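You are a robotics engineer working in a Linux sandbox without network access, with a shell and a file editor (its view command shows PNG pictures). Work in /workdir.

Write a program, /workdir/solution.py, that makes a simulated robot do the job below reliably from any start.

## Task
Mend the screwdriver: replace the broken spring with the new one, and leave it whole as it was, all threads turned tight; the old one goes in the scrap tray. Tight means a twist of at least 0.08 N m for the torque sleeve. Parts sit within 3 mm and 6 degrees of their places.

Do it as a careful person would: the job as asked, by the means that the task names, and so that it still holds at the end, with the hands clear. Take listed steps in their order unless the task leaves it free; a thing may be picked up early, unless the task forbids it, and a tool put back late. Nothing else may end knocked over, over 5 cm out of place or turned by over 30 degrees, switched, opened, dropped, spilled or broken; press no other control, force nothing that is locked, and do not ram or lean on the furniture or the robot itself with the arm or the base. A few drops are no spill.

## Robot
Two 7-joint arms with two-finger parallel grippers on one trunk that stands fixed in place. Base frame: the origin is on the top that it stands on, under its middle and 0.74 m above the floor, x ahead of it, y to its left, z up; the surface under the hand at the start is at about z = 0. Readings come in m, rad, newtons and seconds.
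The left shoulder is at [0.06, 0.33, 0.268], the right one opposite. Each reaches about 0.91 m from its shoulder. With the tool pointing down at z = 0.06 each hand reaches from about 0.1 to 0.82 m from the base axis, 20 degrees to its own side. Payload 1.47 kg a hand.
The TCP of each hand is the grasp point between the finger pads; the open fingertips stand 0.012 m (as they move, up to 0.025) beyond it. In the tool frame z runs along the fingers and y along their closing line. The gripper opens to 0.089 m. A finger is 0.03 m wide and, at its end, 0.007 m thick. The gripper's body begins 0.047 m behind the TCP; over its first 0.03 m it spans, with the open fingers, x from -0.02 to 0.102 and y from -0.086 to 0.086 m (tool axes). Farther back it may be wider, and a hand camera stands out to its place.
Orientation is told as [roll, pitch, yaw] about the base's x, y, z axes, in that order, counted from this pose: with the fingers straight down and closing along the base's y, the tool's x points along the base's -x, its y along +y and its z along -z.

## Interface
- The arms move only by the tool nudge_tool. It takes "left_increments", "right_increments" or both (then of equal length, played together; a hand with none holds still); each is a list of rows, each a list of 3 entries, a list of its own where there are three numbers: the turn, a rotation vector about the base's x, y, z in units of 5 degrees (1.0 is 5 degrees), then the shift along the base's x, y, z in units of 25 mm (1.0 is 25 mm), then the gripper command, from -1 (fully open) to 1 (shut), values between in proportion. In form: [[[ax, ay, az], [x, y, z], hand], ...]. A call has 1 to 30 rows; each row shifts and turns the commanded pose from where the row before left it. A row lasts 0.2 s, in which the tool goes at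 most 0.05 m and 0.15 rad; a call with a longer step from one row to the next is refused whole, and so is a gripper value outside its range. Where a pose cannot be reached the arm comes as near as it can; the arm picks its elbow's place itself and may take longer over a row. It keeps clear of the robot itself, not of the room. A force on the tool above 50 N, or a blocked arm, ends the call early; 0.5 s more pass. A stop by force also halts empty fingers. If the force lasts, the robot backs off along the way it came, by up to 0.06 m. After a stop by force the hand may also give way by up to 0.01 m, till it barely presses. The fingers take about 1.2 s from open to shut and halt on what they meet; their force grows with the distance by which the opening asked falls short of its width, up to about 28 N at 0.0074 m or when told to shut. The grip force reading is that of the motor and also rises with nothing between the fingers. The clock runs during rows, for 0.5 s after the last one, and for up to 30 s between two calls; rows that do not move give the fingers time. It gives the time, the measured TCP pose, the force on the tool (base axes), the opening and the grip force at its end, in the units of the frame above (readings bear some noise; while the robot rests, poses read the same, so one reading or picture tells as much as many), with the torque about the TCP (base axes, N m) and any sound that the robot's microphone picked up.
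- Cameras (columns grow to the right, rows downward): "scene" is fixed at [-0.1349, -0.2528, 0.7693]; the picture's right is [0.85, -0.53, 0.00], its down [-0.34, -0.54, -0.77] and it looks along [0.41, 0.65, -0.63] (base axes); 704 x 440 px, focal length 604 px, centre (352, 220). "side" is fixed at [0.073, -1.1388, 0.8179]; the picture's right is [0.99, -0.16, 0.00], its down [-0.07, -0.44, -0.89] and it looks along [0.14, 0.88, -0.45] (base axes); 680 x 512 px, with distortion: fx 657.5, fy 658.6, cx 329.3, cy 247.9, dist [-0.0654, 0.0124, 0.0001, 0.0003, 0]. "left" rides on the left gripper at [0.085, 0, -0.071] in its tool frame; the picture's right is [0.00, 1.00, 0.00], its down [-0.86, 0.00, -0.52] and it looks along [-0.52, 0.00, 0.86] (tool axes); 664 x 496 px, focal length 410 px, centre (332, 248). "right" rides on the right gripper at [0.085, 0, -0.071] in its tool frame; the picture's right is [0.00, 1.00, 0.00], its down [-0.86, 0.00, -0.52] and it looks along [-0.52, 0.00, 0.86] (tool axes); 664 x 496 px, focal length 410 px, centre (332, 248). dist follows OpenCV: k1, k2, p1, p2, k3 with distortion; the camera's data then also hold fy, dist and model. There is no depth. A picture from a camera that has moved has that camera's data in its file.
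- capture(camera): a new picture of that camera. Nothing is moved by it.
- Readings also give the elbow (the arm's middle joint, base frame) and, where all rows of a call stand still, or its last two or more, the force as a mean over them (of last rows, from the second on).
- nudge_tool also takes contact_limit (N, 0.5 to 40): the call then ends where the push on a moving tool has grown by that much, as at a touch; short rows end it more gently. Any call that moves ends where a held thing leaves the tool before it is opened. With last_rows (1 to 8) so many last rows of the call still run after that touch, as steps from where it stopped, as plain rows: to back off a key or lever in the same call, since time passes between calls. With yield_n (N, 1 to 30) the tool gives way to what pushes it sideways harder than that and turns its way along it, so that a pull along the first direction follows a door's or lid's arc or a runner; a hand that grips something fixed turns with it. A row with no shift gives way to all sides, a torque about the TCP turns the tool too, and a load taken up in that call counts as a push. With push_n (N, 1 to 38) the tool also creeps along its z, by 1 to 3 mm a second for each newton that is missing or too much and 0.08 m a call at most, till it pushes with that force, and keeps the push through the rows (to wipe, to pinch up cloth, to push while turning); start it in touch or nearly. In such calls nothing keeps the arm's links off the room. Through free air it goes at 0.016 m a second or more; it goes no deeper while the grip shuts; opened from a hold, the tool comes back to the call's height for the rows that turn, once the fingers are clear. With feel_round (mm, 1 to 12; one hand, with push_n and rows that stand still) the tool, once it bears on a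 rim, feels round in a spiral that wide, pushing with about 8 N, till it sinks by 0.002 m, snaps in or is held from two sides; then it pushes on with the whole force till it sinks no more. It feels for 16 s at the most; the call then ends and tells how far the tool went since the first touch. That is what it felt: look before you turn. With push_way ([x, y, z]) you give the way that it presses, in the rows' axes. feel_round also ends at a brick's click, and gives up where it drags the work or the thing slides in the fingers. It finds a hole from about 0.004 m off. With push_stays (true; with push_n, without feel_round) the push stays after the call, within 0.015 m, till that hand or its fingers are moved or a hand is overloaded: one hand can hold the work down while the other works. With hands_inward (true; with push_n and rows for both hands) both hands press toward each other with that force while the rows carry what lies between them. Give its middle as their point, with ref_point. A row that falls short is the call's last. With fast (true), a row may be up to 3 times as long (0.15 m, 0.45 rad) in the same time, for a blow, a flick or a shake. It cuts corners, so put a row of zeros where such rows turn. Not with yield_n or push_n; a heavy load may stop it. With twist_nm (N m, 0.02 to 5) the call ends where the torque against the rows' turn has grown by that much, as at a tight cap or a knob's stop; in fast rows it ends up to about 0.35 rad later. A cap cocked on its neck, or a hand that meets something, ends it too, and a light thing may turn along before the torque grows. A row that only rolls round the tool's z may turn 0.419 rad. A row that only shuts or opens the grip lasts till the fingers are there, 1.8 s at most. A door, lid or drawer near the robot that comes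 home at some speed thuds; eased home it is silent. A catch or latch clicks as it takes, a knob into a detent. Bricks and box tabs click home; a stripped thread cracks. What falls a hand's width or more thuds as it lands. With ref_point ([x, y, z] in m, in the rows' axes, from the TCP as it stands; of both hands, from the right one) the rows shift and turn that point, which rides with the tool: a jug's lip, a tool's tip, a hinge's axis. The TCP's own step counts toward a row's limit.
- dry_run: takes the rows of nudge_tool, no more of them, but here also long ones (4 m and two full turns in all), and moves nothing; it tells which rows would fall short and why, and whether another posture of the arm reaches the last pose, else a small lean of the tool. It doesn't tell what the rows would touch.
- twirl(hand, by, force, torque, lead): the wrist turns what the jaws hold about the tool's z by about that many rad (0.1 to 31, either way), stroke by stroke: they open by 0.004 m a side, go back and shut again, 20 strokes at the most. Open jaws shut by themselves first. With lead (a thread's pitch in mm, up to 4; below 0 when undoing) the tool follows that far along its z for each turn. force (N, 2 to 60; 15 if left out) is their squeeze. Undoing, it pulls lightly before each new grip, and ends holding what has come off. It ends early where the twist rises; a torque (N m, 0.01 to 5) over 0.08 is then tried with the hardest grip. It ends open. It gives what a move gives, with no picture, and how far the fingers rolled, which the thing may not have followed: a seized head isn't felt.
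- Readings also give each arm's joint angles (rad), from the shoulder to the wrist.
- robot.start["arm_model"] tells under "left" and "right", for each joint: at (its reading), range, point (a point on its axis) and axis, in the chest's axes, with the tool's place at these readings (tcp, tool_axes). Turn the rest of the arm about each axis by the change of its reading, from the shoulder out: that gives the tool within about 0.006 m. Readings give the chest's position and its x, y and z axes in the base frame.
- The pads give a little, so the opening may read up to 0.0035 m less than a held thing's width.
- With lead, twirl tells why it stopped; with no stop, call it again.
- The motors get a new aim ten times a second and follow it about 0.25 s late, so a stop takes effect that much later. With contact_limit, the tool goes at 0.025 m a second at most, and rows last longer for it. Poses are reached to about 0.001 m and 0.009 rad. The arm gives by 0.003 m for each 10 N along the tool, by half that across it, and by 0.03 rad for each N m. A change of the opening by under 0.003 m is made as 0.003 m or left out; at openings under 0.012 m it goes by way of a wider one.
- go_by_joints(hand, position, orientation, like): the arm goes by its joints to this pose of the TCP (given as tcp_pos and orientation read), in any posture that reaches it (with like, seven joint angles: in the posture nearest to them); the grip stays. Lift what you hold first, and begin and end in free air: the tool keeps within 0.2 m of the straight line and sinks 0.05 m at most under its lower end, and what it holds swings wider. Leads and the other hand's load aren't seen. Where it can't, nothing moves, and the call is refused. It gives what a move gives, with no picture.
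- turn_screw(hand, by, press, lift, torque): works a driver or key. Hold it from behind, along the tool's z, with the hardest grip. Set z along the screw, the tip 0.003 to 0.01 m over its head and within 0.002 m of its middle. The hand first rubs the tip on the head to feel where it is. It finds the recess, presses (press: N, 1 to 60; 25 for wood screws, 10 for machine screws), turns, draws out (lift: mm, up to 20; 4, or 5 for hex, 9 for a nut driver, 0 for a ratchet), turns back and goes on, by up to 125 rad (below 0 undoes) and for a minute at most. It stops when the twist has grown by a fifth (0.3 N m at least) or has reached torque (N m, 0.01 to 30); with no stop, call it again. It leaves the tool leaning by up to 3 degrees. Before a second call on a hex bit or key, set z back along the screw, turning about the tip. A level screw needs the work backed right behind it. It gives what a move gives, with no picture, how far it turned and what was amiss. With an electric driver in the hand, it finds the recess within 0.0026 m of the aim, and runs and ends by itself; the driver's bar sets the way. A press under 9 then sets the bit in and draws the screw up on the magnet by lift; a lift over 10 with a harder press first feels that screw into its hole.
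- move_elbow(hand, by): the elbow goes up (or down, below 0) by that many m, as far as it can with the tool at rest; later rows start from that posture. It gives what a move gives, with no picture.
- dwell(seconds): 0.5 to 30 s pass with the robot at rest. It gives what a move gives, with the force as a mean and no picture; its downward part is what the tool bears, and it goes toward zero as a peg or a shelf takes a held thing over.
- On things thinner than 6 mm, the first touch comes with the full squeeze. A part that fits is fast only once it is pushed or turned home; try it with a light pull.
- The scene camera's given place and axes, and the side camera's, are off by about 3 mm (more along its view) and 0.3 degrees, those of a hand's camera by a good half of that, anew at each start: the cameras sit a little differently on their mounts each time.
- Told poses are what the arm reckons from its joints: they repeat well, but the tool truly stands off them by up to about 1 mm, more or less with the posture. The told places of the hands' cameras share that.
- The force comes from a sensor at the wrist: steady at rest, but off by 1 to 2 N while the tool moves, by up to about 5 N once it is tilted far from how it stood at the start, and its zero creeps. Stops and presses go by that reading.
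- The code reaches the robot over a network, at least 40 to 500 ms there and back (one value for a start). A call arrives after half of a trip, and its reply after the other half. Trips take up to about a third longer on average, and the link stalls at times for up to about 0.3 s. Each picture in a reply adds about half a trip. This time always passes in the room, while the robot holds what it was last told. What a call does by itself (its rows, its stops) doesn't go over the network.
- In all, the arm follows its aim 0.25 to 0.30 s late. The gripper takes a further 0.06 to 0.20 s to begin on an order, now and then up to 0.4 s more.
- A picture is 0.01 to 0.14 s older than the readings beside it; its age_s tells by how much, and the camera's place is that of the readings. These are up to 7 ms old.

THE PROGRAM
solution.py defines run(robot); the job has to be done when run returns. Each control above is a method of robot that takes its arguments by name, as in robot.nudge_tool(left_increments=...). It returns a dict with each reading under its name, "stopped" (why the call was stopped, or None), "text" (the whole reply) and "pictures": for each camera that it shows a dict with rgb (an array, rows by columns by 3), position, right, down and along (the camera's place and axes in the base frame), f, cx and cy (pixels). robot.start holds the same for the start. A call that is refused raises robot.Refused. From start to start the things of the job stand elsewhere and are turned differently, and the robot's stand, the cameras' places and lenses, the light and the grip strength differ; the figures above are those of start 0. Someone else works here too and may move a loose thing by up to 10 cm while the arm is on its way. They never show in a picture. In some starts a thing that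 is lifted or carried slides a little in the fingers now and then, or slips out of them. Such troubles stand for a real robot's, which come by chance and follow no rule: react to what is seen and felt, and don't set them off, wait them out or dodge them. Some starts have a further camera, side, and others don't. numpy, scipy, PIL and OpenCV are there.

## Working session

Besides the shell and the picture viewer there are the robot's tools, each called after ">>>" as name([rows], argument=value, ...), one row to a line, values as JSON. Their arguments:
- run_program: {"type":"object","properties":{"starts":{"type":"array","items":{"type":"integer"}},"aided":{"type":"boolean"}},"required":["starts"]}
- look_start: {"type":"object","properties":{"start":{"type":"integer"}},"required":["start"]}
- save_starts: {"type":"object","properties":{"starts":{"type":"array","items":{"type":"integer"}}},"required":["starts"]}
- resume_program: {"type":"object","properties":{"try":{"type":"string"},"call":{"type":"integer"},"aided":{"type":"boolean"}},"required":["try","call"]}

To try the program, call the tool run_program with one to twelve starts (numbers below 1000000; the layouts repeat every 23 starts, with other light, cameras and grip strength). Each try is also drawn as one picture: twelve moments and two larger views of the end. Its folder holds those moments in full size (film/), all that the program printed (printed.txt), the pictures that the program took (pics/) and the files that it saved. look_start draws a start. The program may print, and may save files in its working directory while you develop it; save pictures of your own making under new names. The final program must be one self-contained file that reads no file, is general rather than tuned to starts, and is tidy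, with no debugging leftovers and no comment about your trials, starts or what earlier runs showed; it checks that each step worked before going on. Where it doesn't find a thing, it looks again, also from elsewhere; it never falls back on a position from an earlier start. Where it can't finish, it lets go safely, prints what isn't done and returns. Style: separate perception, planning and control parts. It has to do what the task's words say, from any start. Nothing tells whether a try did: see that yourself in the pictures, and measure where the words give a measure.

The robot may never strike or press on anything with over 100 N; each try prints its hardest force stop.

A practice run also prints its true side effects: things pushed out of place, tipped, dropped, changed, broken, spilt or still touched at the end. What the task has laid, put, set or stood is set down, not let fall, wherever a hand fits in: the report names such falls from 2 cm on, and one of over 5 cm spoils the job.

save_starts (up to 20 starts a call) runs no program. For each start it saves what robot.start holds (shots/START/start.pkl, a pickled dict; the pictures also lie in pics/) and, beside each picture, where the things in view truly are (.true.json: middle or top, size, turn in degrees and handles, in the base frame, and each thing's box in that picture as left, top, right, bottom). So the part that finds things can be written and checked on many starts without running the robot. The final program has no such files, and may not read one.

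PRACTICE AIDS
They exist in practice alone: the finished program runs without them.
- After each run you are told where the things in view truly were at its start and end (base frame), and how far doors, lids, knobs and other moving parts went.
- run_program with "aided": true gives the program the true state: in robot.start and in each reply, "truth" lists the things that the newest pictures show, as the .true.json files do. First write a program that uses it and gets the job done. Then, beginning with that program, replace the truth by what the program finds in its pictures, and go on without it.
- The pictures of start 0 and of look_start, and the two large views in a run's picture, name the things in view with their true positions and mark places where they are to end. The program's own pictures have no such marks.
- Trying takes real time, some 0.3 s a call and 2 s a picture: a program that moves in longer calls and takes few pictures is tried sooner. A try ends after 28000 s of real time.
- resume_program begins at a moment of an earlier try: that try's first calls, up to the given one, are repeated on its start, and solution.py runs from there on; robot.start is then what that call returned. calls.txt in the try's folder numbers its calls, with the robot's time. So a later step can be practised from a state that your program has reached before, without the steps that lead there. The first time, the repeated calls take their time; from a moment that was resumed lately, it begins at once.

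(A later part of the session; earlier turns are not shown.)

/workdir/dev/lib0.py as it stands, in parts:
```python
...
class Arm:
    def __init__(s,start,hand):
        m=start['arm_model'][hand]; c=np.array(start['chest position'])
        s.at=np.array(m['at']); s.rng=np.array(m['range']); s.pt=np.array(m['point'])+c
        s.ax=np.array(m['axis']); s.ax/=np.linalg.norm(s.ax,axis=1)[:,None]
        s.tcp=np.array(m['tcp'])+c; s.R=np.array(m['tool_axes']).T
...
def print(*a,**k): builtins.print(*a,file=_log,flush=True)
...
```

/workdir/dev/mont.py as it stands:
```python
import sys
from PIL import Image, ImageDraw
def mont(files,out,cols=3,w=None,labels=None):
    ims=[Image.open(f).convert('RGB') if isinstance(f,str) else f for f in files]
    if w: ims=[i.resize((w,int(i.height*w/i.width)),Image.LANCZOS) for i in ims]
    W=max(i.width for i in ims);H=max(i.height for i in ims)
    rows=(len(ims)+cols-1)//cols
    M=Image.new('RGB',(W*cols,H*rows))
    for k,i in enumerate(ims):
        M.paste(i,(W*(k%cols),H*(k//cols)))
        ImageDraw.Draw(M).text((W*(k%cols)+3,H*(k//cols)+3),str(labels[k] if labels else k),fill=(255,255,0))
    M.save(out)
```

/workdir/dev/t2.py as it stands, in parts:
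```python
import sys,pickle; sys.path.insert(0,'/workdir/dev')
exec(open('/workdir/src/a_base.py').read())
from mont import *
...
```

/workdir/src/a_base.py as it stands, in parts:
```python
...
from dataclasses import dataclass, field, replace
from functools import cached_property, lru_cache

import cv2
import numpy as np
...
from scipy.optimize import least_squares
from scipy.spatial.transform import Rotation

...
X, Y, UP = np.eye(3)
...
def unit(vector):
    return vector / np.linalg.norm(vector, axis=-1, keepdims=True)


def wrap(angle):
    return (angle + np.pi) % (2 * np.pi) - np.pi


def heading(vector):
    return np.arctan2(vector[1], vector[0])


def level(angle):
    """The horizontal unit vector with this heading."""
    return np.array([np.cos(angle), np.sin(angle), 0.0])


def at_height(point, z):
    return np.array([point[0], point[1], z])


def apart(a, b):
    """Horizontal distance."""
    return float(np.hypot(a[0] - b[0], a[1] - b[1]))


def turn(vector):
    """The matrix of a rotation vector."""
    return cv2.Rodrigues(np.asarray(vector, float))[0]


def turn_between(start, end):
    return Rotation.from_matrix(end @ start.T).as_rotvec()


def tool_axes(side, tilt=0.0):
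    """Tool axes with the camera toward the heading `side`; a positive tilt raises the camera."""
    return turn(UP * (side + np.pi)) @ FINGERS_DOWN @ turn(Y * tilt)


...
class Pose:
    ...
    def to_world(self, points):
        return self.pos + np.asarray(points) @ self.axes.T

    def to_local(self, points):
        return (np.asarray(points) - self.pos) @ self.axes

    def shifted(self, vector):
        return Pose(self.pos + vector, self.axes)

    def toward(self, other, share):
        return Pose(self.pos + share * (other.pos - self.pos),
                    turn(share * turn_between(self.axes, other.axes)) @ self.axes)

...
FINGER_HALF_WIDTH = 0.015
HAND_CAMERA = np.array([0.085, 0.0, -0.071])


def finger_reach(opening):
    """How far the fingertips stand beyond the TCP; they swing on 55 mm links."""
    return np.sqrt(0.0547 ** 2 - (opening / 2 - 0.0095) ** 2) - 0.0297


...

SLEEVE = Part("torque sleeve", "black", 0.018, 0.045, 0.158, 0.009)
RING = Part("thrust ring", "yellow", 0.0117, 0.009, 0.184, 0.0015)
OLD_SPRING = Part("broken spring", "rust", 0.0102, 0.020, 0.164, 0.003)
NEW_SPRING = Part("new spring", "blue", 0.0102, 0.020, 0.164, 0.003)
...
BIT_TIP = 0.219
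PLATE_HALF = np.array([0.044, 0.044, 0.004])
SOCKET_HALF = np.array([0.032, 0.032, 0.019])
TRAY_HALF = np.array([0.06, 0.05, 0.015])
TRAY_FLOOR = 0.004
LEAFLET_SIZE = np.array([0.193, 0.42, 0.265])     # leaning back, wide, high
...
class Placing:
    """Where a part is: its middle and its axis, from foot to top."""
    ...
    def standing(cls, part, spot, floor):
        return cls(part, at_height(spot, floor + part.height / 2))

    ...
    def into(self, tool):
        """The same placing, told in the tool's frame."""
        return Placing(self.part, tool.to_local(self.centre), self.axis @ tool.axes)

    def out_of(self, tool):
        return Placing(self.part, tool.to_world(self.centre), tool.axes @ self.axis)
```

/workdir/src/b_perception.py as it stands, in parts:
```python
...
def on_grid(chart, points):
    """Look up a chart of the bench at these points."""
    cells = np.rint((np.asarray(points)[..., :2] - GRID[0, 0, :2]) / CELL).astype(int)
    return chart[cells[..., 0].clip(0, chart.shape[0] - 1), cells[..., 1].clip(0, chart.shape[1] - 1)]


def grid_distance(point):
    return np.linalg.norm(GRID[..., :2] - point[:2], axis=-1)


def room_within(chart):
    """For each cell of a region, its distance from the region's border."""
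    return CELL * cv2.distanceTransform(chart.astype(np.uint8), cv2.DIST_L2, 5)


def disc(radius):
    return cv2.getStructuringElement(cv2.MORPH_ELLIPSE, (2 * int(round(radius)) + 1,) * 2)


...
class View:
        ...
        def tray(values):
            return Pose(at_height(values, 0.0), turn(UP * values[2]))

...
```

```bash
cd /workdir && python3 - <<'E'
import re
p='src/a_base.py'; s=open(p).read()
s=s.replace("from functools import cached_property, lru_cache\n","from functools import cached_property, lru_cache\nfrom itertools import islice, product\n")
s=s.replace("from scipy.spatial.transform import Rotation","from scipy.spatial.distance import cdist\nfrom scipy.spatial.transform import Rotation")
s=s.replace('"black", 0.018, 0.045','"black", 0.0185, 0.045')
open(p,'w').write(s)
E
cat > src/c_planning.py <<'E'

# =============================================================================
# Planning
# =============================================================================

# ---- The robot --------------------------------------------------------------

# An arm that is stretched straight up: link, radius and middle line, from the shoulder.
LINKS = [
    (0, 0.048, [(0, 0, -0.268), (0, 0, 0)]),
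    (1, 0.050, [(0, 0, 0), (0, -0.06, 0)]),
    (2, 0.050, [(0, -0.07, 0), (0, -0.07, 0.09), (0, 0, 0.12), (0, 0, 0.2)]),
    (3, 0.048, [(0, 0, 0.2), (0.0525, 0, 0.293)]),
    (4, 0.045, [(0.0525, 0, 0.293), (0.0525, 0.07, 0.293), (-0.025, 0.07, 0.37), (-0.025, 0, 0.38),
                (-0.025, 0, 0.52)]),
    (5, 0.038, [(-0.025, 0, 0.5), (-0.025, 0.05, 0.57), (-0.025, 0.05, 0.6355)]),
    (6, 0.041, [(-0.101, 0, 0.69), (-0.025, 0, 0.6355), (-0.101, 0, 0.6355), (-0.101, 0, 0.73)]),
]

# Opposite corners, in the tool frame, of the gripper's body, motor, camera, strut and plug.
GRIPPER_BOXES = [
    ((-0.022, -0.055, -0.08), (0.022, 0.055, -0.047)),
    ((-0.034, -0.053, -0.15), (0.034, 0.053, -0.08)),
    ((-0.06, -0.021, -0.122), (-0.03, 0.021, -0.08)),
    ((0.072, -0.016, -0.097), (0.105, 0.016, -0.064)),
    ((0.03, -0.006, -0.13), (0.08, 0.006, -0.09)),
    ((-0.01, 0.035, -0.175), (0.01, 0.055, -0.155)),
]


def box_surface(corner, opposite, spacing):
    ticks = [np.linspace(a, b, 2 + int(abs(b - a) / spacing)) for a, b in zip(corner, opposite)]
    points = np.array(list(product(*ticks)))
    return points[(np.isclose(points, corner) | np.isclose(points, opposite)).any(axis=1)]


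@lru_cache(maxsize=None)
def gripper_surface(opening):
    """Points on the gripper, in the tool frame."""
    tip, pad = finger_reach(opening), opening / 2
    finger = np.vstack([
        box_surface((-FINGER_HALF_WIDTH, pad, tip - 0.012), (FINGER_HALF_WIDTH, pad + 0.007, tip), 0.006),
        box_surface((-FINGER_HALF_WIDTH, pad, tip - 0.05), (FINGER_HALF_WIDTH, pad + 0.015, tip - 0.012), 0.008),
        box_surface((-0.01, pad, -0.075), (0.01, 0.06 + 0.29 * opening, -0.03), 0.012)])
    return np.vstack([finger, finger * (1, -1, 1)] + [box_surface(*box, 0.016) for box in GRIPPER_BOXES])


class Arm:
    """Kinematics and shape of one arm."""

    def __init__(self, start, name):
        model = start["arm_model"][name]
        chest = Pose(np.array(start["chest position"]), np.array(start["chest axes"]).T)
        self.limits = (np.array(model["range"]) + (0.03, -0.03)).T
        self.pivots = chest.to_world(model["point"])
        self.hinges = unit(np.array(model["axis"]) @ chest.axes.T)
        self.tool = Pose(chest.to_world(model["tcp"]), chest.axes @ np.array(model["tool_axes"]).T)
        self.pivots, self.hinges, self.tool = self.chain(-np.array(model["at"]))
        self.shoulder = self.pivots[0]
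        self.balls = [(link, radius, self.shoulder + np.vstack([
            np.linspace(a, b, 2 + int(np.linalg.norm(np.subtract(b, a)) / 0.035)) for a, b in zip(line, line[1:])]))
            for link, radius, line in LINKS]

    def links(self, joints):
        """How each link is displaced from the stretched arm."""
        links = [Pose(np.zeros(3), np.eye(3))]
        for pivot, hinge, angle in zip(self.pivots, self.hinges, joints):
            rotation = turn(hinge * angle)
            links.append(Pose(links[-1].to_world(pivot - rotation @ pivot), links[-1].axes @ rotation))
        return links

    def chain(self, joints):
        links = self.links(joints)
        return (np.array([link.to_world(pivot) for link, pivot in zip(links, self.pivots)]),
                np.array([link.axes @ hinge for link, hinge in zip(links, self.hinges)]),
                Pose(links[-1].to_world(self.tool.pos), links[-1].axes @ self.tool.axes))

    def shape(self, joints, numbers):
        """The links with these numbers, as balls."""
        links = self.links(joints)
        chosen = [self.balls[number] for number in numbers]
        return Balls(np.vstack([links[link].to_world(line) for link, _, line in chosen]),
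                     np.concatenate([np.full(len(line), radius) for _, radius, line in chosen]))

    def solve(self, pose, joints):
        """Joint angles near the given ones that reach the pose, or None."""
        for _ in range(40):
            pivots, hinges, tool = self.chain(joints)
            error = np.r_[pose.pos - tool.pos, 0.2 * turn_between(tool.axes, pose.axes)]
            if np.linalg.norm(error) < 0.0005:
                return joints
            jacobian = np.c_[np.cross(hinges, tool.pos - pivots), 0.2 * hinges]
            step = jacobian @ np.linalg.solve(jacobian.T @ jacobian + 1e-4 * np.eye(6), error)
            joints = np.clip(joints + step * min(1.0, 0.3 / np.abs(step).max()), *self.limits)
        return None

    def posture(self, pose):
        """The usual posture, elbow up, that reaches the pose, or None."""
        _, bearing, _, roll, _ = self.to_polar(pose)
        sense = np.sign(self.hinges[0, 2])
        return self.solve(pose, np.array([sense * bearing, -0.5, 0, 2.3, 0, 1.3, -sense * roll]))

    def to_polar(self, pose):
        """Radius, bearing and height about the arm's base; roll from camera outward; tilt."""
        bearing = heading(pose.pos - self.shoulder)
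        return np.array([apart(pose.pos, self.shoulder), bearing, pose.pos[2], wrap(pose.side - bearing), pose.tilt])

    def from_polar(self, radius, bearing, height, roll=0.0, tilt=0.0):
        return Pose(at_height(self.shoulder + radius * level(bearing), height), tool_axes(bearing + roll, tilt))


# ---- Obstacles --------------------------------------------------------------


def beyond(excess):
    """Signed distance from a solid, given by how much points exceed its half sizes."""
    return np.linalg.norm(excess.clip(0), axis=1) + excess.max(axis=1).clip(None, 0)


@dataclass(eq=False)
class Balls:
    centres: np.ndarray
    radii: np.ndarray

    def distance(self, points):
        return (cdist(points, self.centres) - self.radii).min(axis=1)

    def gap_to(self, solid):
        return (solid.distance(self.centres) - self.radii).min()


@dataclass(eq=False)
class Box:
    frame: Pose
    middle: np.ndarray
    half: np.ndarray

    def distance(self, points):
        return beyond(np.abs(self.frame.to_local(points) - self.middle) - self.half)


@dataclass(eq=False)
class Post:
    spot: np.ndarray
    radius: float
    top: float

    def distance(self, points):
        return beyond(np.c_[np.linalg.norm(points[:, :2] - self.spot[:2], axis=1) - self.radius,
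                            points[:, 2] - self.top])


class Clutter:
    """Whatever covers the bench and is not known: taken to be the taller the wider it is."""

    def __init__(self, chart):
        self.outside = room_within(~chart)
        self.top = (0.02 + room_within(chart)).clip(0.07, 0.28)

    def distance(self, points):
        return beyond(np.c_[on_grid(self.outside, points) - CELL, points[:, 2] - on_grid(self.top, points)])


@dataclass(eq=False)
class Bench:
    """What is known of the workplace."""
    arm_bases: list
    bare: np.ndarray = field(default_factory=lambda: np.zeros(GRID.shape[:2], bool))
    holder: Pose = None
    tray: Pose = None
    leaflet: Pose = None
    parts: dict = field(default_factory=dict)

    @property
    def spindle(self):
        return self.holder.pos

    def on_spindle(self, placing):
        return apart(placing.centre, self.spindle) < 0.006 and placing.lowest > 0.1

    def in_tray(self, point):
        return self.tray is not None and bool(np.all(np.abs(self.tray.to_local(point))[:2] < TRAY_HALF[:2]))

    def floor_at(self, spot):
        if np.all(np.abs(self.holder.to_local(spot))[:2] < PLATE_HALF[:2]):
            return 2 * PLATE_HALF[2]
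        return TRAY_FLOOR if self.in_tray(spot) else 0.0

    def furniture(self):
        solids = [Post(np.zeros(3), 0.065, 0.12), Balls(np.linspace((0, 0, 0.1), (-0.1, 0, 0.7), 16), 0.035)]
        solids += [Post(base, 0.064, 0.015) for base in self.arm_bases]
        if self.holder:
            solids += [Box(self.holder, UP * half[2], half) for half in (PLATE_HALF, SOCKET_HALF)]
            solids += [Post(self.spindle, radius, top)
                       for radius, top in ((0.028, 0.14), (0.019, 0.203), (0.005, BIT_TIP))]
        if self.tray:
            solids += [Box(self.tray, TRAY_HALF * (UP + way * axis) - 0.0015 * way * axis,
                           TRAY_HALF * (1 - axis) + 0.0015 * axis) for axis in (X, Y) for way in (1, -1)]
        if self.leaflet:
            depth, width, height = LEAFLET_SIZE
            slope = Pose(self.leaflet.pos, self.leaflet.axes @ turn(-Y * np.arctan2(height, depth)))
            half = np.array([np.hypot(depth, height), width, 0.1]) / 2
            solids.append(Box(slope, half * (1, 0, -1), half))
        return solids

    def obstacles(self, without=None):
        solids = self.furniture()
        cells = GRID.reshape(-1, 3)
        known = np.any([solid.distance(cells) < 0.03 for solid in solids], axis=0).reshape(self.bare.shape)
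        if self.tray:
            known |= grid_distance(self.tray.pos) < TRAY_HALF[0]
        unknown = cv2.morphologyEx((~self.bare & ~known).astype(np.uint8), cv2.MORPH_OPEN, disc(0.021 / CELL))
        solids.append(Clutter(unknown > 0))
        for part, placing in self.parts.items():
            if part is not without and not self.on_spindle(placing):
                rims = placing.rims()
                solids.append(Post(placing.centre, max(apart(rim, placing.centre) for rim in rims), rims[:, 2].max()))
        return solids

    def free_spots(self, arm, without):
        """Bare spots with room for a part, where this arm works with its fingers down; the best first."""
        room = room_within(cv2.morphologyEx(self.bare.astype(np.uint8), cv2.MORPH_CLOSE, disc(1)))
        for part, placing in self.parts.items():
            if part is not without:
                room = np.minimum(room, grid_distance(placing.centre) - 0.035)
        radius = grid_distance(arm.shoulder)
        scores = np.where((room > 0.03) & (radius > 0.23) & (radius < 0.5), room.clip(0, 0.06) - 0.1 * radius, -1.0)
        spots = []
        while scores.max() > -1 and len(spots) < 12:
            spots.append(GRID.reshape(-1, 3)[scores.argmax()])
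            scores[grid_distance(spots[-1]) < 0.03] = -1
        return spots


# ---- Where to grip, let go and look -----------------------------------------

STANDOFF = 0.06
ROLLS = np.radians(np.arange(-165, 166, 15))
STEEP_TILTS = np.radians([0, -8, 8, -15, 15, -22, 25, 35, 45, 58])
TURNING_TILTS = np.radians([-30, 60])


@dataclass(frozen=True, eq=False)
class Target:
    """A pose to work at, which the tool enters along its fingers from `standoff` behind."""
    pose: Pose
    opening: float
    standoff: float = 0.0
    cost: float = 0.0           # how much clearance it is worth to avoid this target
    next_tilt: float = 0.0      # of a grip: the tilt with which to set the part down

    @property
    def hover(self):
        return self.pose.shifted(-self.standoff * self.pose.axes[:, 2])


def wide_opening(part):
    return 2 * part.radius + 0.02


def narrow_opening(part):
    return 2 * part.radius + 0.009


def grip_standing(placing, side, tilt=0.0, raised=0.0):
    """The pose whose pads cover a standing part, their lowest corner just above its foot."""
    axes, lean = tool_axes(side, tilt), 1 if tilt >= 0 else -1
    corner = np.array([-lean * FINGER_HALF_WIDTH, 0, finger_reach(2 * placing.part.radius)])
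    place = (at_height(placing.centre, placing.lowest + placing.part.bare + raised)
             - lean * level(side) * FINGER_HALF_WIDTH * (1 - abs(tilt) / np.radians(45)))
    return Pose(place - axes @ corner, axes)


def grip_lying(placing, side, tilt):
    """The pose whose pads cover a lying part, but for the end that points away from the camera."""
    axes, part = tool_axes(side, tilt), placing.part
    corners = np.array([[x, 0, finger_reach(2 * part.radius)] for x in (-FINGER_HALF_WIDTH, FINGER_HALF_WIDTH)])
    corners = corners @ axes.T
    along = part.bare - part.height / 2 - corners[0] @ level(side)
    return Pose(at_height(placing.centre + along * level(side), placing.lowest + 0.0015 - corners[:, 2].min()), axes)


def top_grips(arm, placing):
    """Grips with the fingers straight down, as needed to put a part on the spindle."""
    if not placing.upright:
        return []
    bearing = heading(placing.centre - arm.shoulder)
    return [Target(grip_standing(placing, bearing + roll), opening(placing.part), STANDOFF, 0.002 * abs(roll) + cost)
            for roll in ROLLS for opening, cost in ((wide_opening, 0.0), (narrow_opening, 0.003))]


def righting_grips(arm, placing):
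    """Grips by which a lying part can be stood up, or one that is upside down laid down."""
    part, (low, high) = placing.part, TURNING_TILTS
    if placing.lying:
        ends = (placing.axis,) if part is SLEEVE else (placing.axis, -placing.axis)
        tilts = np.radians([-25, -15] if part is SLEEVE else [-15, -8])
        return [Target(grip_lying(placing, heading(end), tilt), wide_opening(part), STANDOFF, 0.01 * tilt, high)
                for end in ends for tilt in tilts]
    bearing = heading(placing.centre - arm.shoulder)
    return [Target(grip_standing(placing, bearing + roll, tilt, 0.012), wide_opening(part), STANDOFF,
                   0.002 * abs(roll), low + high - tilt) for roll in ROLLS for tilt in TURNING_TILTS]


def shifting_grips(arm, placing):
    """All grips by which a part can be carried elsewhere just as it rests."""
    part, bearing = placing.part, heading(placing.centre - arm.shoulder)
    if placing.lying:
        poses = [(grip_lying(placing, heading(end), tilt), tilt, 0.0)
                 for end in (placing.axis, -placing.axis) for tilt in STEEP_TILTS]
    else:
        poses = [(grip_standing(placing, bearing + roll, tilt, raised), tilt, 0.001 * abs(roll) + 0.4 * raised)
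                 for roll in ROLLS for tilt in STEEP_TILTS for raised in (0.0, 0.4 * part.height)]
    return [Target(pose, opening(part), STANDOFF, cost + 0.008 * abs(tilt) + extra, tilt)
            for pose, tilt, cost in poses for opening, extra in ((wide_opening, 0.0), (narrow_opening, 0.003))]


def releases(arm, held, spots, floor, tilts):
    """Poses that rest a held part on one of the spots; earlier spots and tilts are preferred."""
    targets = []
    for (rank, spot), (lean, tilt), roll in product(enumerate(spots), enumerate(tilts), ROLLS):
        axes = tool_axes(heading(spot - arm.shoulder) + roll, tilt)
        hanging = held.out_of(Pose(np.zeros(3), axes))
        pose = Pose(at_height(spot - hanging.centre, floor - hanging.lowest), axes)
        targets.append(Target(pose, narrow_opening(held.part), STANDOFF,
                              0.0005 * rank + 0.001 * lean + 0.002 * abs(roll)))
    return targets


def viewpoints(arm, point, opening, unlike=None):
    """Poses whose camera has the point in the middle of its picture, from a side unlike the given one."""
    targets = []
    for roll, tilt, distance in product(ROLLS[1::2], np.radians([0, 20, -15, 45]), (0.19, 0.26, 0.34, 0.42)):
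        side = heading(point - arm.shoulder) + roll
        axes = tool_axes(side, tilt)
        cost = 0.05 * distance + 0.002 * abs(roll) + 0.005 * abs(tilt)
        if unlike is None or abs(wrap(side - unlike)) > 0.9:
            targets.append(Target(Pose(point - axes @ (HAND_CAMERA + distance * HAND_SIGHT), axes), opening, cost=cost))
    return targets


# ---- How to get there -------------------------------------------------------

LEAST_CLEARANCE = 0.002
AMPLE_CLEARANCE = 0.015


def eased(length, angle):
    """The shares of a leg that are covered after each row, starting and ending gently."""
    rows = int(np.ceil(np.pi / 2 * max(length / 0.036, angle / 0.135)))
    return (1 - np.cos(np.linspace(0, np.pi, rows + 1)[1:])) / 2


class Planner:
    """Finds clear poses and routes for one arm, with what it holds, among fixed obstacles."""

    def __init__(self, arm, obstacles, held=None):
        self.arm, self.obstacles = arm, obstacles
        self.load = held.rims(12) if held else np.zeros((0, 3))

    def tool_clearance(self, pose, opening):
        surface = gripper_surface(round(opening, 3))
        points = pose.to_world(np.vstack([surface, self.load]))
        above_bench = points[:len(surface)][surface[:, 2] < -0.04, 2].min()
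        return min([above_bench] + [solid.distance(points).min() for solid in self.obstacles])

    def arm_clearance(self, joints, pose, opening):
        column, upper, wrist = (self.arm.shape(joints, links) for links in ((0, 1, 2), (3, 4), (5, 6)))
        own = min(wrist.gap_to(column), column.distance(pose.to_world(gripper_surface(round(opening, 3)))).min())
        others = min([wrist.gap_to(solid) for solid in self.obstacles]
                     + [upper.gap_to(solid) for solid in self.obstacles if not isinstance(solid, Clutter)]
                     + [(wrist.centres[:, 2] - wrist.radii).min()])
        return min(own + 0.005, others - 0.008)

    def sweep(self, joints, poses, opening, needed):
        """The least clearance along the poses and the final joint angles; it gives up under `needed`."""
        least = np.inf
        for pose in poses:
            least = min(least, self.tool_clearance(pose, opening))
            joints = self.arm.solve(pose, joints) if least >= needed else None
            if joints is None:
                return -np.inf, None
            least = min(least, self.arm_clearance(joints, pose, opening))
        return least, joints

    def workable(self, targets):
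        """The targets that the arm can enter, the best first."""
        def merit(target, clearance):
            return min(clearance, AMPLE_CLEARANCE) - target.cost if clearance >= LEAST_CLEARANCE else -np.inf

        def for_tool(target):
            return self.tool_clearance(target.pose, target.opening)

        def for_all(target):
            joints = self.arm.posture(target.hover)
            way_in = [target.hover.toward(target.pose, share) for share in (0, 0.5, 0.75, 1)]
            return -np.inf if joints is None else self.sweep(joints, way_in, target.opening, LEAST_CLEARANCE)[0]

        # Each check can only lower a target's merit, so only the leader needs its next one.
        merits = np.array([merit(target, AMPLE_CLEARANCE) for target in targets] + [-np.inf])
        checks = [[for_all, for_tool] for _ in targets]
        while merits.max() > -np.inf:
            best = merits.argmax()
            if checks[best]:
                merits[best] = merit(targets[best], checks[best].pop()(targets[best]))
            else:
                merits[best] = -np.inf
                yield targets[best]

    def through(self, corners):
        """Poses, one a row, that swing round the arm's base from one polar corner to the next."""
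        poses = []
        for start, end in zip(corners, corners[1:]):
            radial, swing, rise, roll, tilt = end - start
            length = np.linalg.norm([radial, swing * max(start[0], end[0]), rise])
            angle = max(np.hypot(swing + roll, tilt), abs(swing))
            if length > 0.001 or angle > 0.01:
                poses += [self.arm.from_polar(*(start + share * (end - start))) for share in eased(length, angle)]
        return poses

    @staticmethod
    def detours(start, end):
        """Ever wider ways from one polar pose to another: up, across and down."""
        top = max(start[2], end[2])
        for height, radius in product([top] + [z for z in (0.16, 0.29, 0.37) if z > top], (None, 0.24, 0.3, 0.19)):
            first, last = start.copy(), end.copy()
            first[2] = last[2] = height
            if radius is None:
                yield [start, first, last, end]
                continue
            first[[0, 4]] = last[[0, 4]] = radius, 0.0
            yield [start, first, last, end]
            first[3] = last[3] = 0.0
            yield [start, first, last, end]
        yield [start, end]

    def routes(self, pose, joints, target):
        """Clear routes from this pose to the target's hover pose, those with ample clearance first."""
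        ends = min(self.tool_clearance(end, target.opening) for end in (pose, target.hover))
        tight = []
        for corners in self.detours(self.arm.to_polar(pose), self.arm.to_polar(target.hover)):
            route = self.through(corners)[:-1] + [target.hover]
            needed = min(LEAST_CLEARANCE, ends - 0.001)
            clearance, arrived = self.sweep(joints, route, target.opening, needed)
            if clearance < needed or self.sweep(arrived, [target.pose], target.opening, -np.inf)[1] is None:
                continue
            if clearance >= min(AMPLE_CLEARANCE, 0.8 * ends):
                yield route
            else:
                tight.append((clearance, route))
        yield from (route for _, route in sorted(tight, key=lambda entry: -entry[0]))
E
python3 - <<'E'
p='/workdir/src/a_base.py'; s=open(p).read()
s=s.replace("HAND_CAMERA = np.array([0.085, 0.0, -0.071])\n","HAND_CAMERA = np.array([0.085, 0.0, -0.071])\nHAND_SIGHT = np.array([-0.518, 0.0, 0.855])\n")
open(p,'w').write(s)
E
cat > dev/ld.py <<'E'
import sys,pickle,json,time,glob,os
sys.path.insert(0,'/workdir/dev')
os.makedirs('/workdir/tmp',exist_ok=True)
open('/workdir/tmp/sol.py','w').write(''.join(open(f).read() for f in sorted(glob.glob('/workdir/src/*.py'))))
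sys.path.insert(0,'/workdir/tmp')
from sol import *
import sol
from mont import mont,Image
np.set_printoptions(precision=3,suppress=True,linewidth=160)
def shot(s):
    st=pickle.load(open(f'/workdir/shots/{s}/start.pkl','rb'));T={}
    for f in glob.glob(f'/workdir/shots/{s}/pics/*.true.json'): T.update({t['name']:t for t in json.load(open(f))['things']})
    return st,T
def true_bench(s):
    st,T=shot(s);arms={n:Arm(st,n) for n in('left','right')}
    b=Bench([a.shoulder for a in arms.values()])
    b.holder=Pose(at_height(T['torque sleeve']['centre'],0),np.eye(3))
    b.tray=Pose(b.holder.pos+[-.02,.16,0],turn(UP*np.pi/2))
    L=T['clutch leaflet'];R=turn(UP*np.radians(L['yaw']+90));b.leaflet=Pose(at_height(L['centre'],0)-R[:,0]*.0965,R)
    cells=GRID.reshape(-1,3)
    bare=np.all([x.distance(cells+UP*.002)>.008 for x in b.furniture()],0).reshape(GRID.shape[:2])
    dy=b.holder.pos[1]-.31
    x,y=GRID[...,0],GRID[...,1]
    bare&=(x>-.05)&(y<.58+dy)&(y>-.2)&(x<.6)&~((x>.25)&(y<-.02+dy))&~((x<.22)&(y<-.08+dy))&(grid_distance(b.tray.pos)>.06)
    l=b.leaflet.to_local(GRID); bare&=~((l[...,0]>0)&(abs(l[...,1])<.22))
    b.bare=bare;b.parts[NEW_SPRING]=Placing(NEW_SPRING,np.array(T['new spring']['centre']))
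    return st,arms,b
E
cat > dev/t5.py <<'E'
from ld import *
for s in range(23):
    st,arms,b=true_bench(s);L,R=arms['left'],arms['right'];t0=time.time()
    park={'left':L.from_polar(.36,1.66,.38),'right':R.from_polar(.31,.5,.42)}
    qp={n:arms[n].posture(park[n]) for n in arms}
    a0=heading(b.spindle-L.shoulder);station=Pose(at_height(b.spindle,.27),tool_axes(a0));qs=L.posture(station)
    P={n:Planner(arms[n],b.obstacles(NEW_SPRING)+[arms[o].shape(qp[o],range(7))]) for n,o in(('left','right'),('right','left'))}
    pl=b.parts[NEW_SPRING];out=[]
    if s==0: print('station',qs,P['left'].arm_clearance(qs,station,.05),P['left'].tool_clearance(station,.05))
    def desc(n,t,start,q):
        if t is None: return '-'
        p=P[n];j=arms[n].posture(t.hover);c=p.sweep(j,[t.hover.toward(t.pose,x) for x in(0,.5,.75,1)],t.opening,0)[0]
        r=next(p.routes(start,q,t),None)
        po=arms[n].to_polar(t.pose)
        return f"roll{np.degrees(po[3]):.0f} tilt{np.degrees(po[4]):.0f} z{po[2]*1e3:.0f} o{t.opening*1e3:.0f} c{c*1e3:.0f} "+(f"n{len(r)} rc{p.sweep(q,r,t.opening,-1)[0]*1e3:.0f}" if r else 'NOROUTE')
    top=next(P['left'].workable(top_grips(L,pl)),None);out.append('top '+desc('left',top,station,qs))
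    if top is None:
        out.append('L '+desc('left',next(P['left'].workable(shifting_grips(L,pl)),None),station,qs))
        out.append('R '+desc('right',next(P['right'].workable(shifting_grips(R,pl)),None),park['right'],qp['right']))
    seat=Placing.standing(OLD_SPRING,b.spindle,.164);held=seat.into(grip_standing(seat,a0))
    spots=[b.tray.to_world([x,y,0]) for x,y in sorted(product((0,-.015,.015),(0,-.012,.012)),key=np.linalg.norm)]
    P['left']=Planner(L,P['left'].obstacles,held)
    out.append('tray '+desc('left',next(P['left'].workable(releases(L,held,spots,.004,np.radians([0,-5,-10,-15,-20]))),None),station,qs))
    fs=b.free_spots(L,None)
    out.append(f'free{len(fs)} {fs[0][:2]}')
    print(s,pl.centre[:2],' | '.join(out),f'{time.time()-t0:.1f}s',flush=True)
E
cd dev && python3 t5.py
```

```text
station [ 0.141 -1.284 -0.     2.742 -0.     1.683 -0.   ] 0.0708286211890263 0.034606524149232175
0 [0.177 0.221] top - | L roll-15 tilt-15 z31 o40 c15 n19 rc27 | R roll45 tilt8 z30 o40 c15 n44 rc25 | tray roll-15 tilt-10 z33 o29 c16 n20 rc23 | free12 [0.098 0.103] 2.2s
1 [0.053 0.18 ] top - | L roll15 tilt-15 z31 o40 c15 n25 rc15 | R roll76 tilt45 z31 o40 c15 n35 rc29 | tray roll-15 tilt-10 z33 o29 c16 n20 rc23 | free12 [0.188 0.139] 6.5s
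2 [0.13  0.249] top - | L roll122 tilt35 z40 o40 c16 n32 rc28 | R roll15 tilt35 z40 o40 c12 n39 rc20 | tray roll-15 tilt-10 z33 o29 c16 n20 rc23 | free12 [0.215 0.16 ] 5.4s
3 [0.291 0.384] top roll165 tilt0 z28 o40 c15 n46 rc19 | tray roll-15 tilt-10 z33 o29 c16 n20 rc23 | free12 [0.179 0.133] 1.3s
4 [0.272 0.147] top roll0 tilt0 z28 o40 c54 n18 rc28 | tray roll-15 tilt-10 z33 o29 c16 n20 rc23 | free12 [0.098 0.103] 1.1s
5 [0.082 0.112] top roll0 tilt0 z28 o40 c12 n24 rc27 | tray roll-15 tilt-10 z33 o29 c16 n20 rc23 | free12 [0.179 0.133] 1.1s
6 [0.158 0.249] top - | L roll108 tilt45 z31 o40 c14 n33 rc14 | R roll-15 tilt45 z31 o40 c14 NOROUTE | tray roll-15 tilt-10 z33 o29 c16 n20 rc23 | free12 [0.23  0.175] 6.3s
7 [0.195 0.153] top roll-0 tilt0 z28 o40 c38 n18 rc27 | tray roll-15 tilt-10 z33 o29 c16 n20 rc23 | free12 [0.098 0.103] 1.0sTraceback (most recent call last):
  File "/workdir/dev/t5.py", line 3, in <module>
    st,arms,b=true_bench(s);L,R=arms['left'],arms['right'];t0=time.time()
              ~~~~~~~~~~^^^
  File "/workdir/dev/ld.py", line 19, in true_bench
    L=T['clutch leaflet'];R=turn(UP*np.radians(L['yaw']+90));b.leaflet=Pose(at_height(L['centre'],0)-R[:,0]*.0965,R)
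      ~^^^^^^^^^^^^^^^^^^
KeyError: 'clutch leaflet'
```

```bash
cd /workdir/dev && sed -i "s/L=T\['clutch leaflet'\];R=/L=T.get('clutch leaflet',{'centre':[.5,.38,0],'yaw':-95});R=/" ld.py && sed -i 's/for s in range(23)/for s in range(8,23)/' t5.py && python3 t5.py | sed 's/| tray roll-15 tilt-10 z33 o29 c16 n20 rc23//'
```

```text
8 [0.054 0.215] top - | L roll-108 tilt35 z32 o40 c16 n49 rc21 | R roll76 tilt58 z29 o40 c18 n53 rc23  | free12 [0.179 0.133] 8.5s
9 [0.07  0.092] top - | L roll104 tilt-22 z32 o40 c20 n23 rc22 | R roll-45 tilt-15 z31 o40 c14 n36 rc22  | free12 [0.197 0.145] 1.9s
10 [0.239 0.262] top - | L roll-30 tilt-8 z30 o40 c23 n21 rc27 | R roll0 tilt8 z30 o40 c22 n36 rc27 | tray roll-15 tilt0 z32 o29 c16 n18 rc23 | free12 [0.179 0.133] 1.8s
11 [0.164 0.23 ] top - | L roll-44 tilt-22 z32 o40 c17 n25 rc27 | R roll-165 tilt-15 z31 o40 c16 n49 rc42  | free12 [0.179 0.133] 2.4s
12 [0.22 0.42] top - | L roll59 tilt-22 z32 o40 c5 n25 rc28 | R - | tray roll-15 tilt0 z32 o29 c16 n18 rc23 | free12 [0.224 0.169] 4.2s
13 [0.201 0.164] top - | L roll0 tilt-8 z30 o40 c40 n17 rc27 | R roll0 tilt0 z28 o40 c15 n35 rc19  | free12 [0.098 0.103] 2.7s
14 [0.318 0.379] top roll-0 tilt0 z28 o40 c29 n15 rc28  | free12 [0.215 0.16 ] 1.0s
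15 [0.073 0.205] top - | L roll-0 tilt-22 z32 o40 c24 n25 rc24 | R roll76 tilt45 z31 o40 c25 n52 rc24  | free12 [0.218 0.163] 5.3s
16 [0.041 0.199] top - | L roll29 tilt-22 z32 o40 c24 n26 rc27 | R roll76 tilt58 z29 o40 c17 n53 rc17  | free12 [0.113 0.106] 6.7s
17 [0.026 0.22 ] top - | L roll-108 tilt35 z32 o40 c16 n52 rc21 | R roll76 tilt58 z29 o29 c3 n37 rc18  | free12 [0.197 0.145] 8.5s
18 [0.277 0.249] top roll15 tilt0 z28 o40 c11 n13 rc20  | free12 [0.113 0.106] 1.1s
19 [0.213 0.205] top - | L roll0 tilt-8 z30 o40 c27 n15 rc27 | R roll-15 tilt0 z28 o40 c21 n35 rc24  | free12 [0.098 0.103] 2.2s
20 [0.1   0.137] top - | L roll0 tilt-8 z30 o40 c33 n23 rc27 | R roll-45 tilt-8 z30 o40 c15 n31 rc19  | free12 [0.23  0.175] 2.9s
21 [0.22  0.175] top roll0 tilt0 z28 o40 c56 n20 rc27 | tray roll-15 tilt0 z32 o29 c16 n18 rc23 | free12 [0.017 0.556] 0.9s
22 [0.302 0.372] top roll0 tilt0 z28 o40 c27 n14 rc29  | free12 [0.215 0.16 ] 1.1s
```

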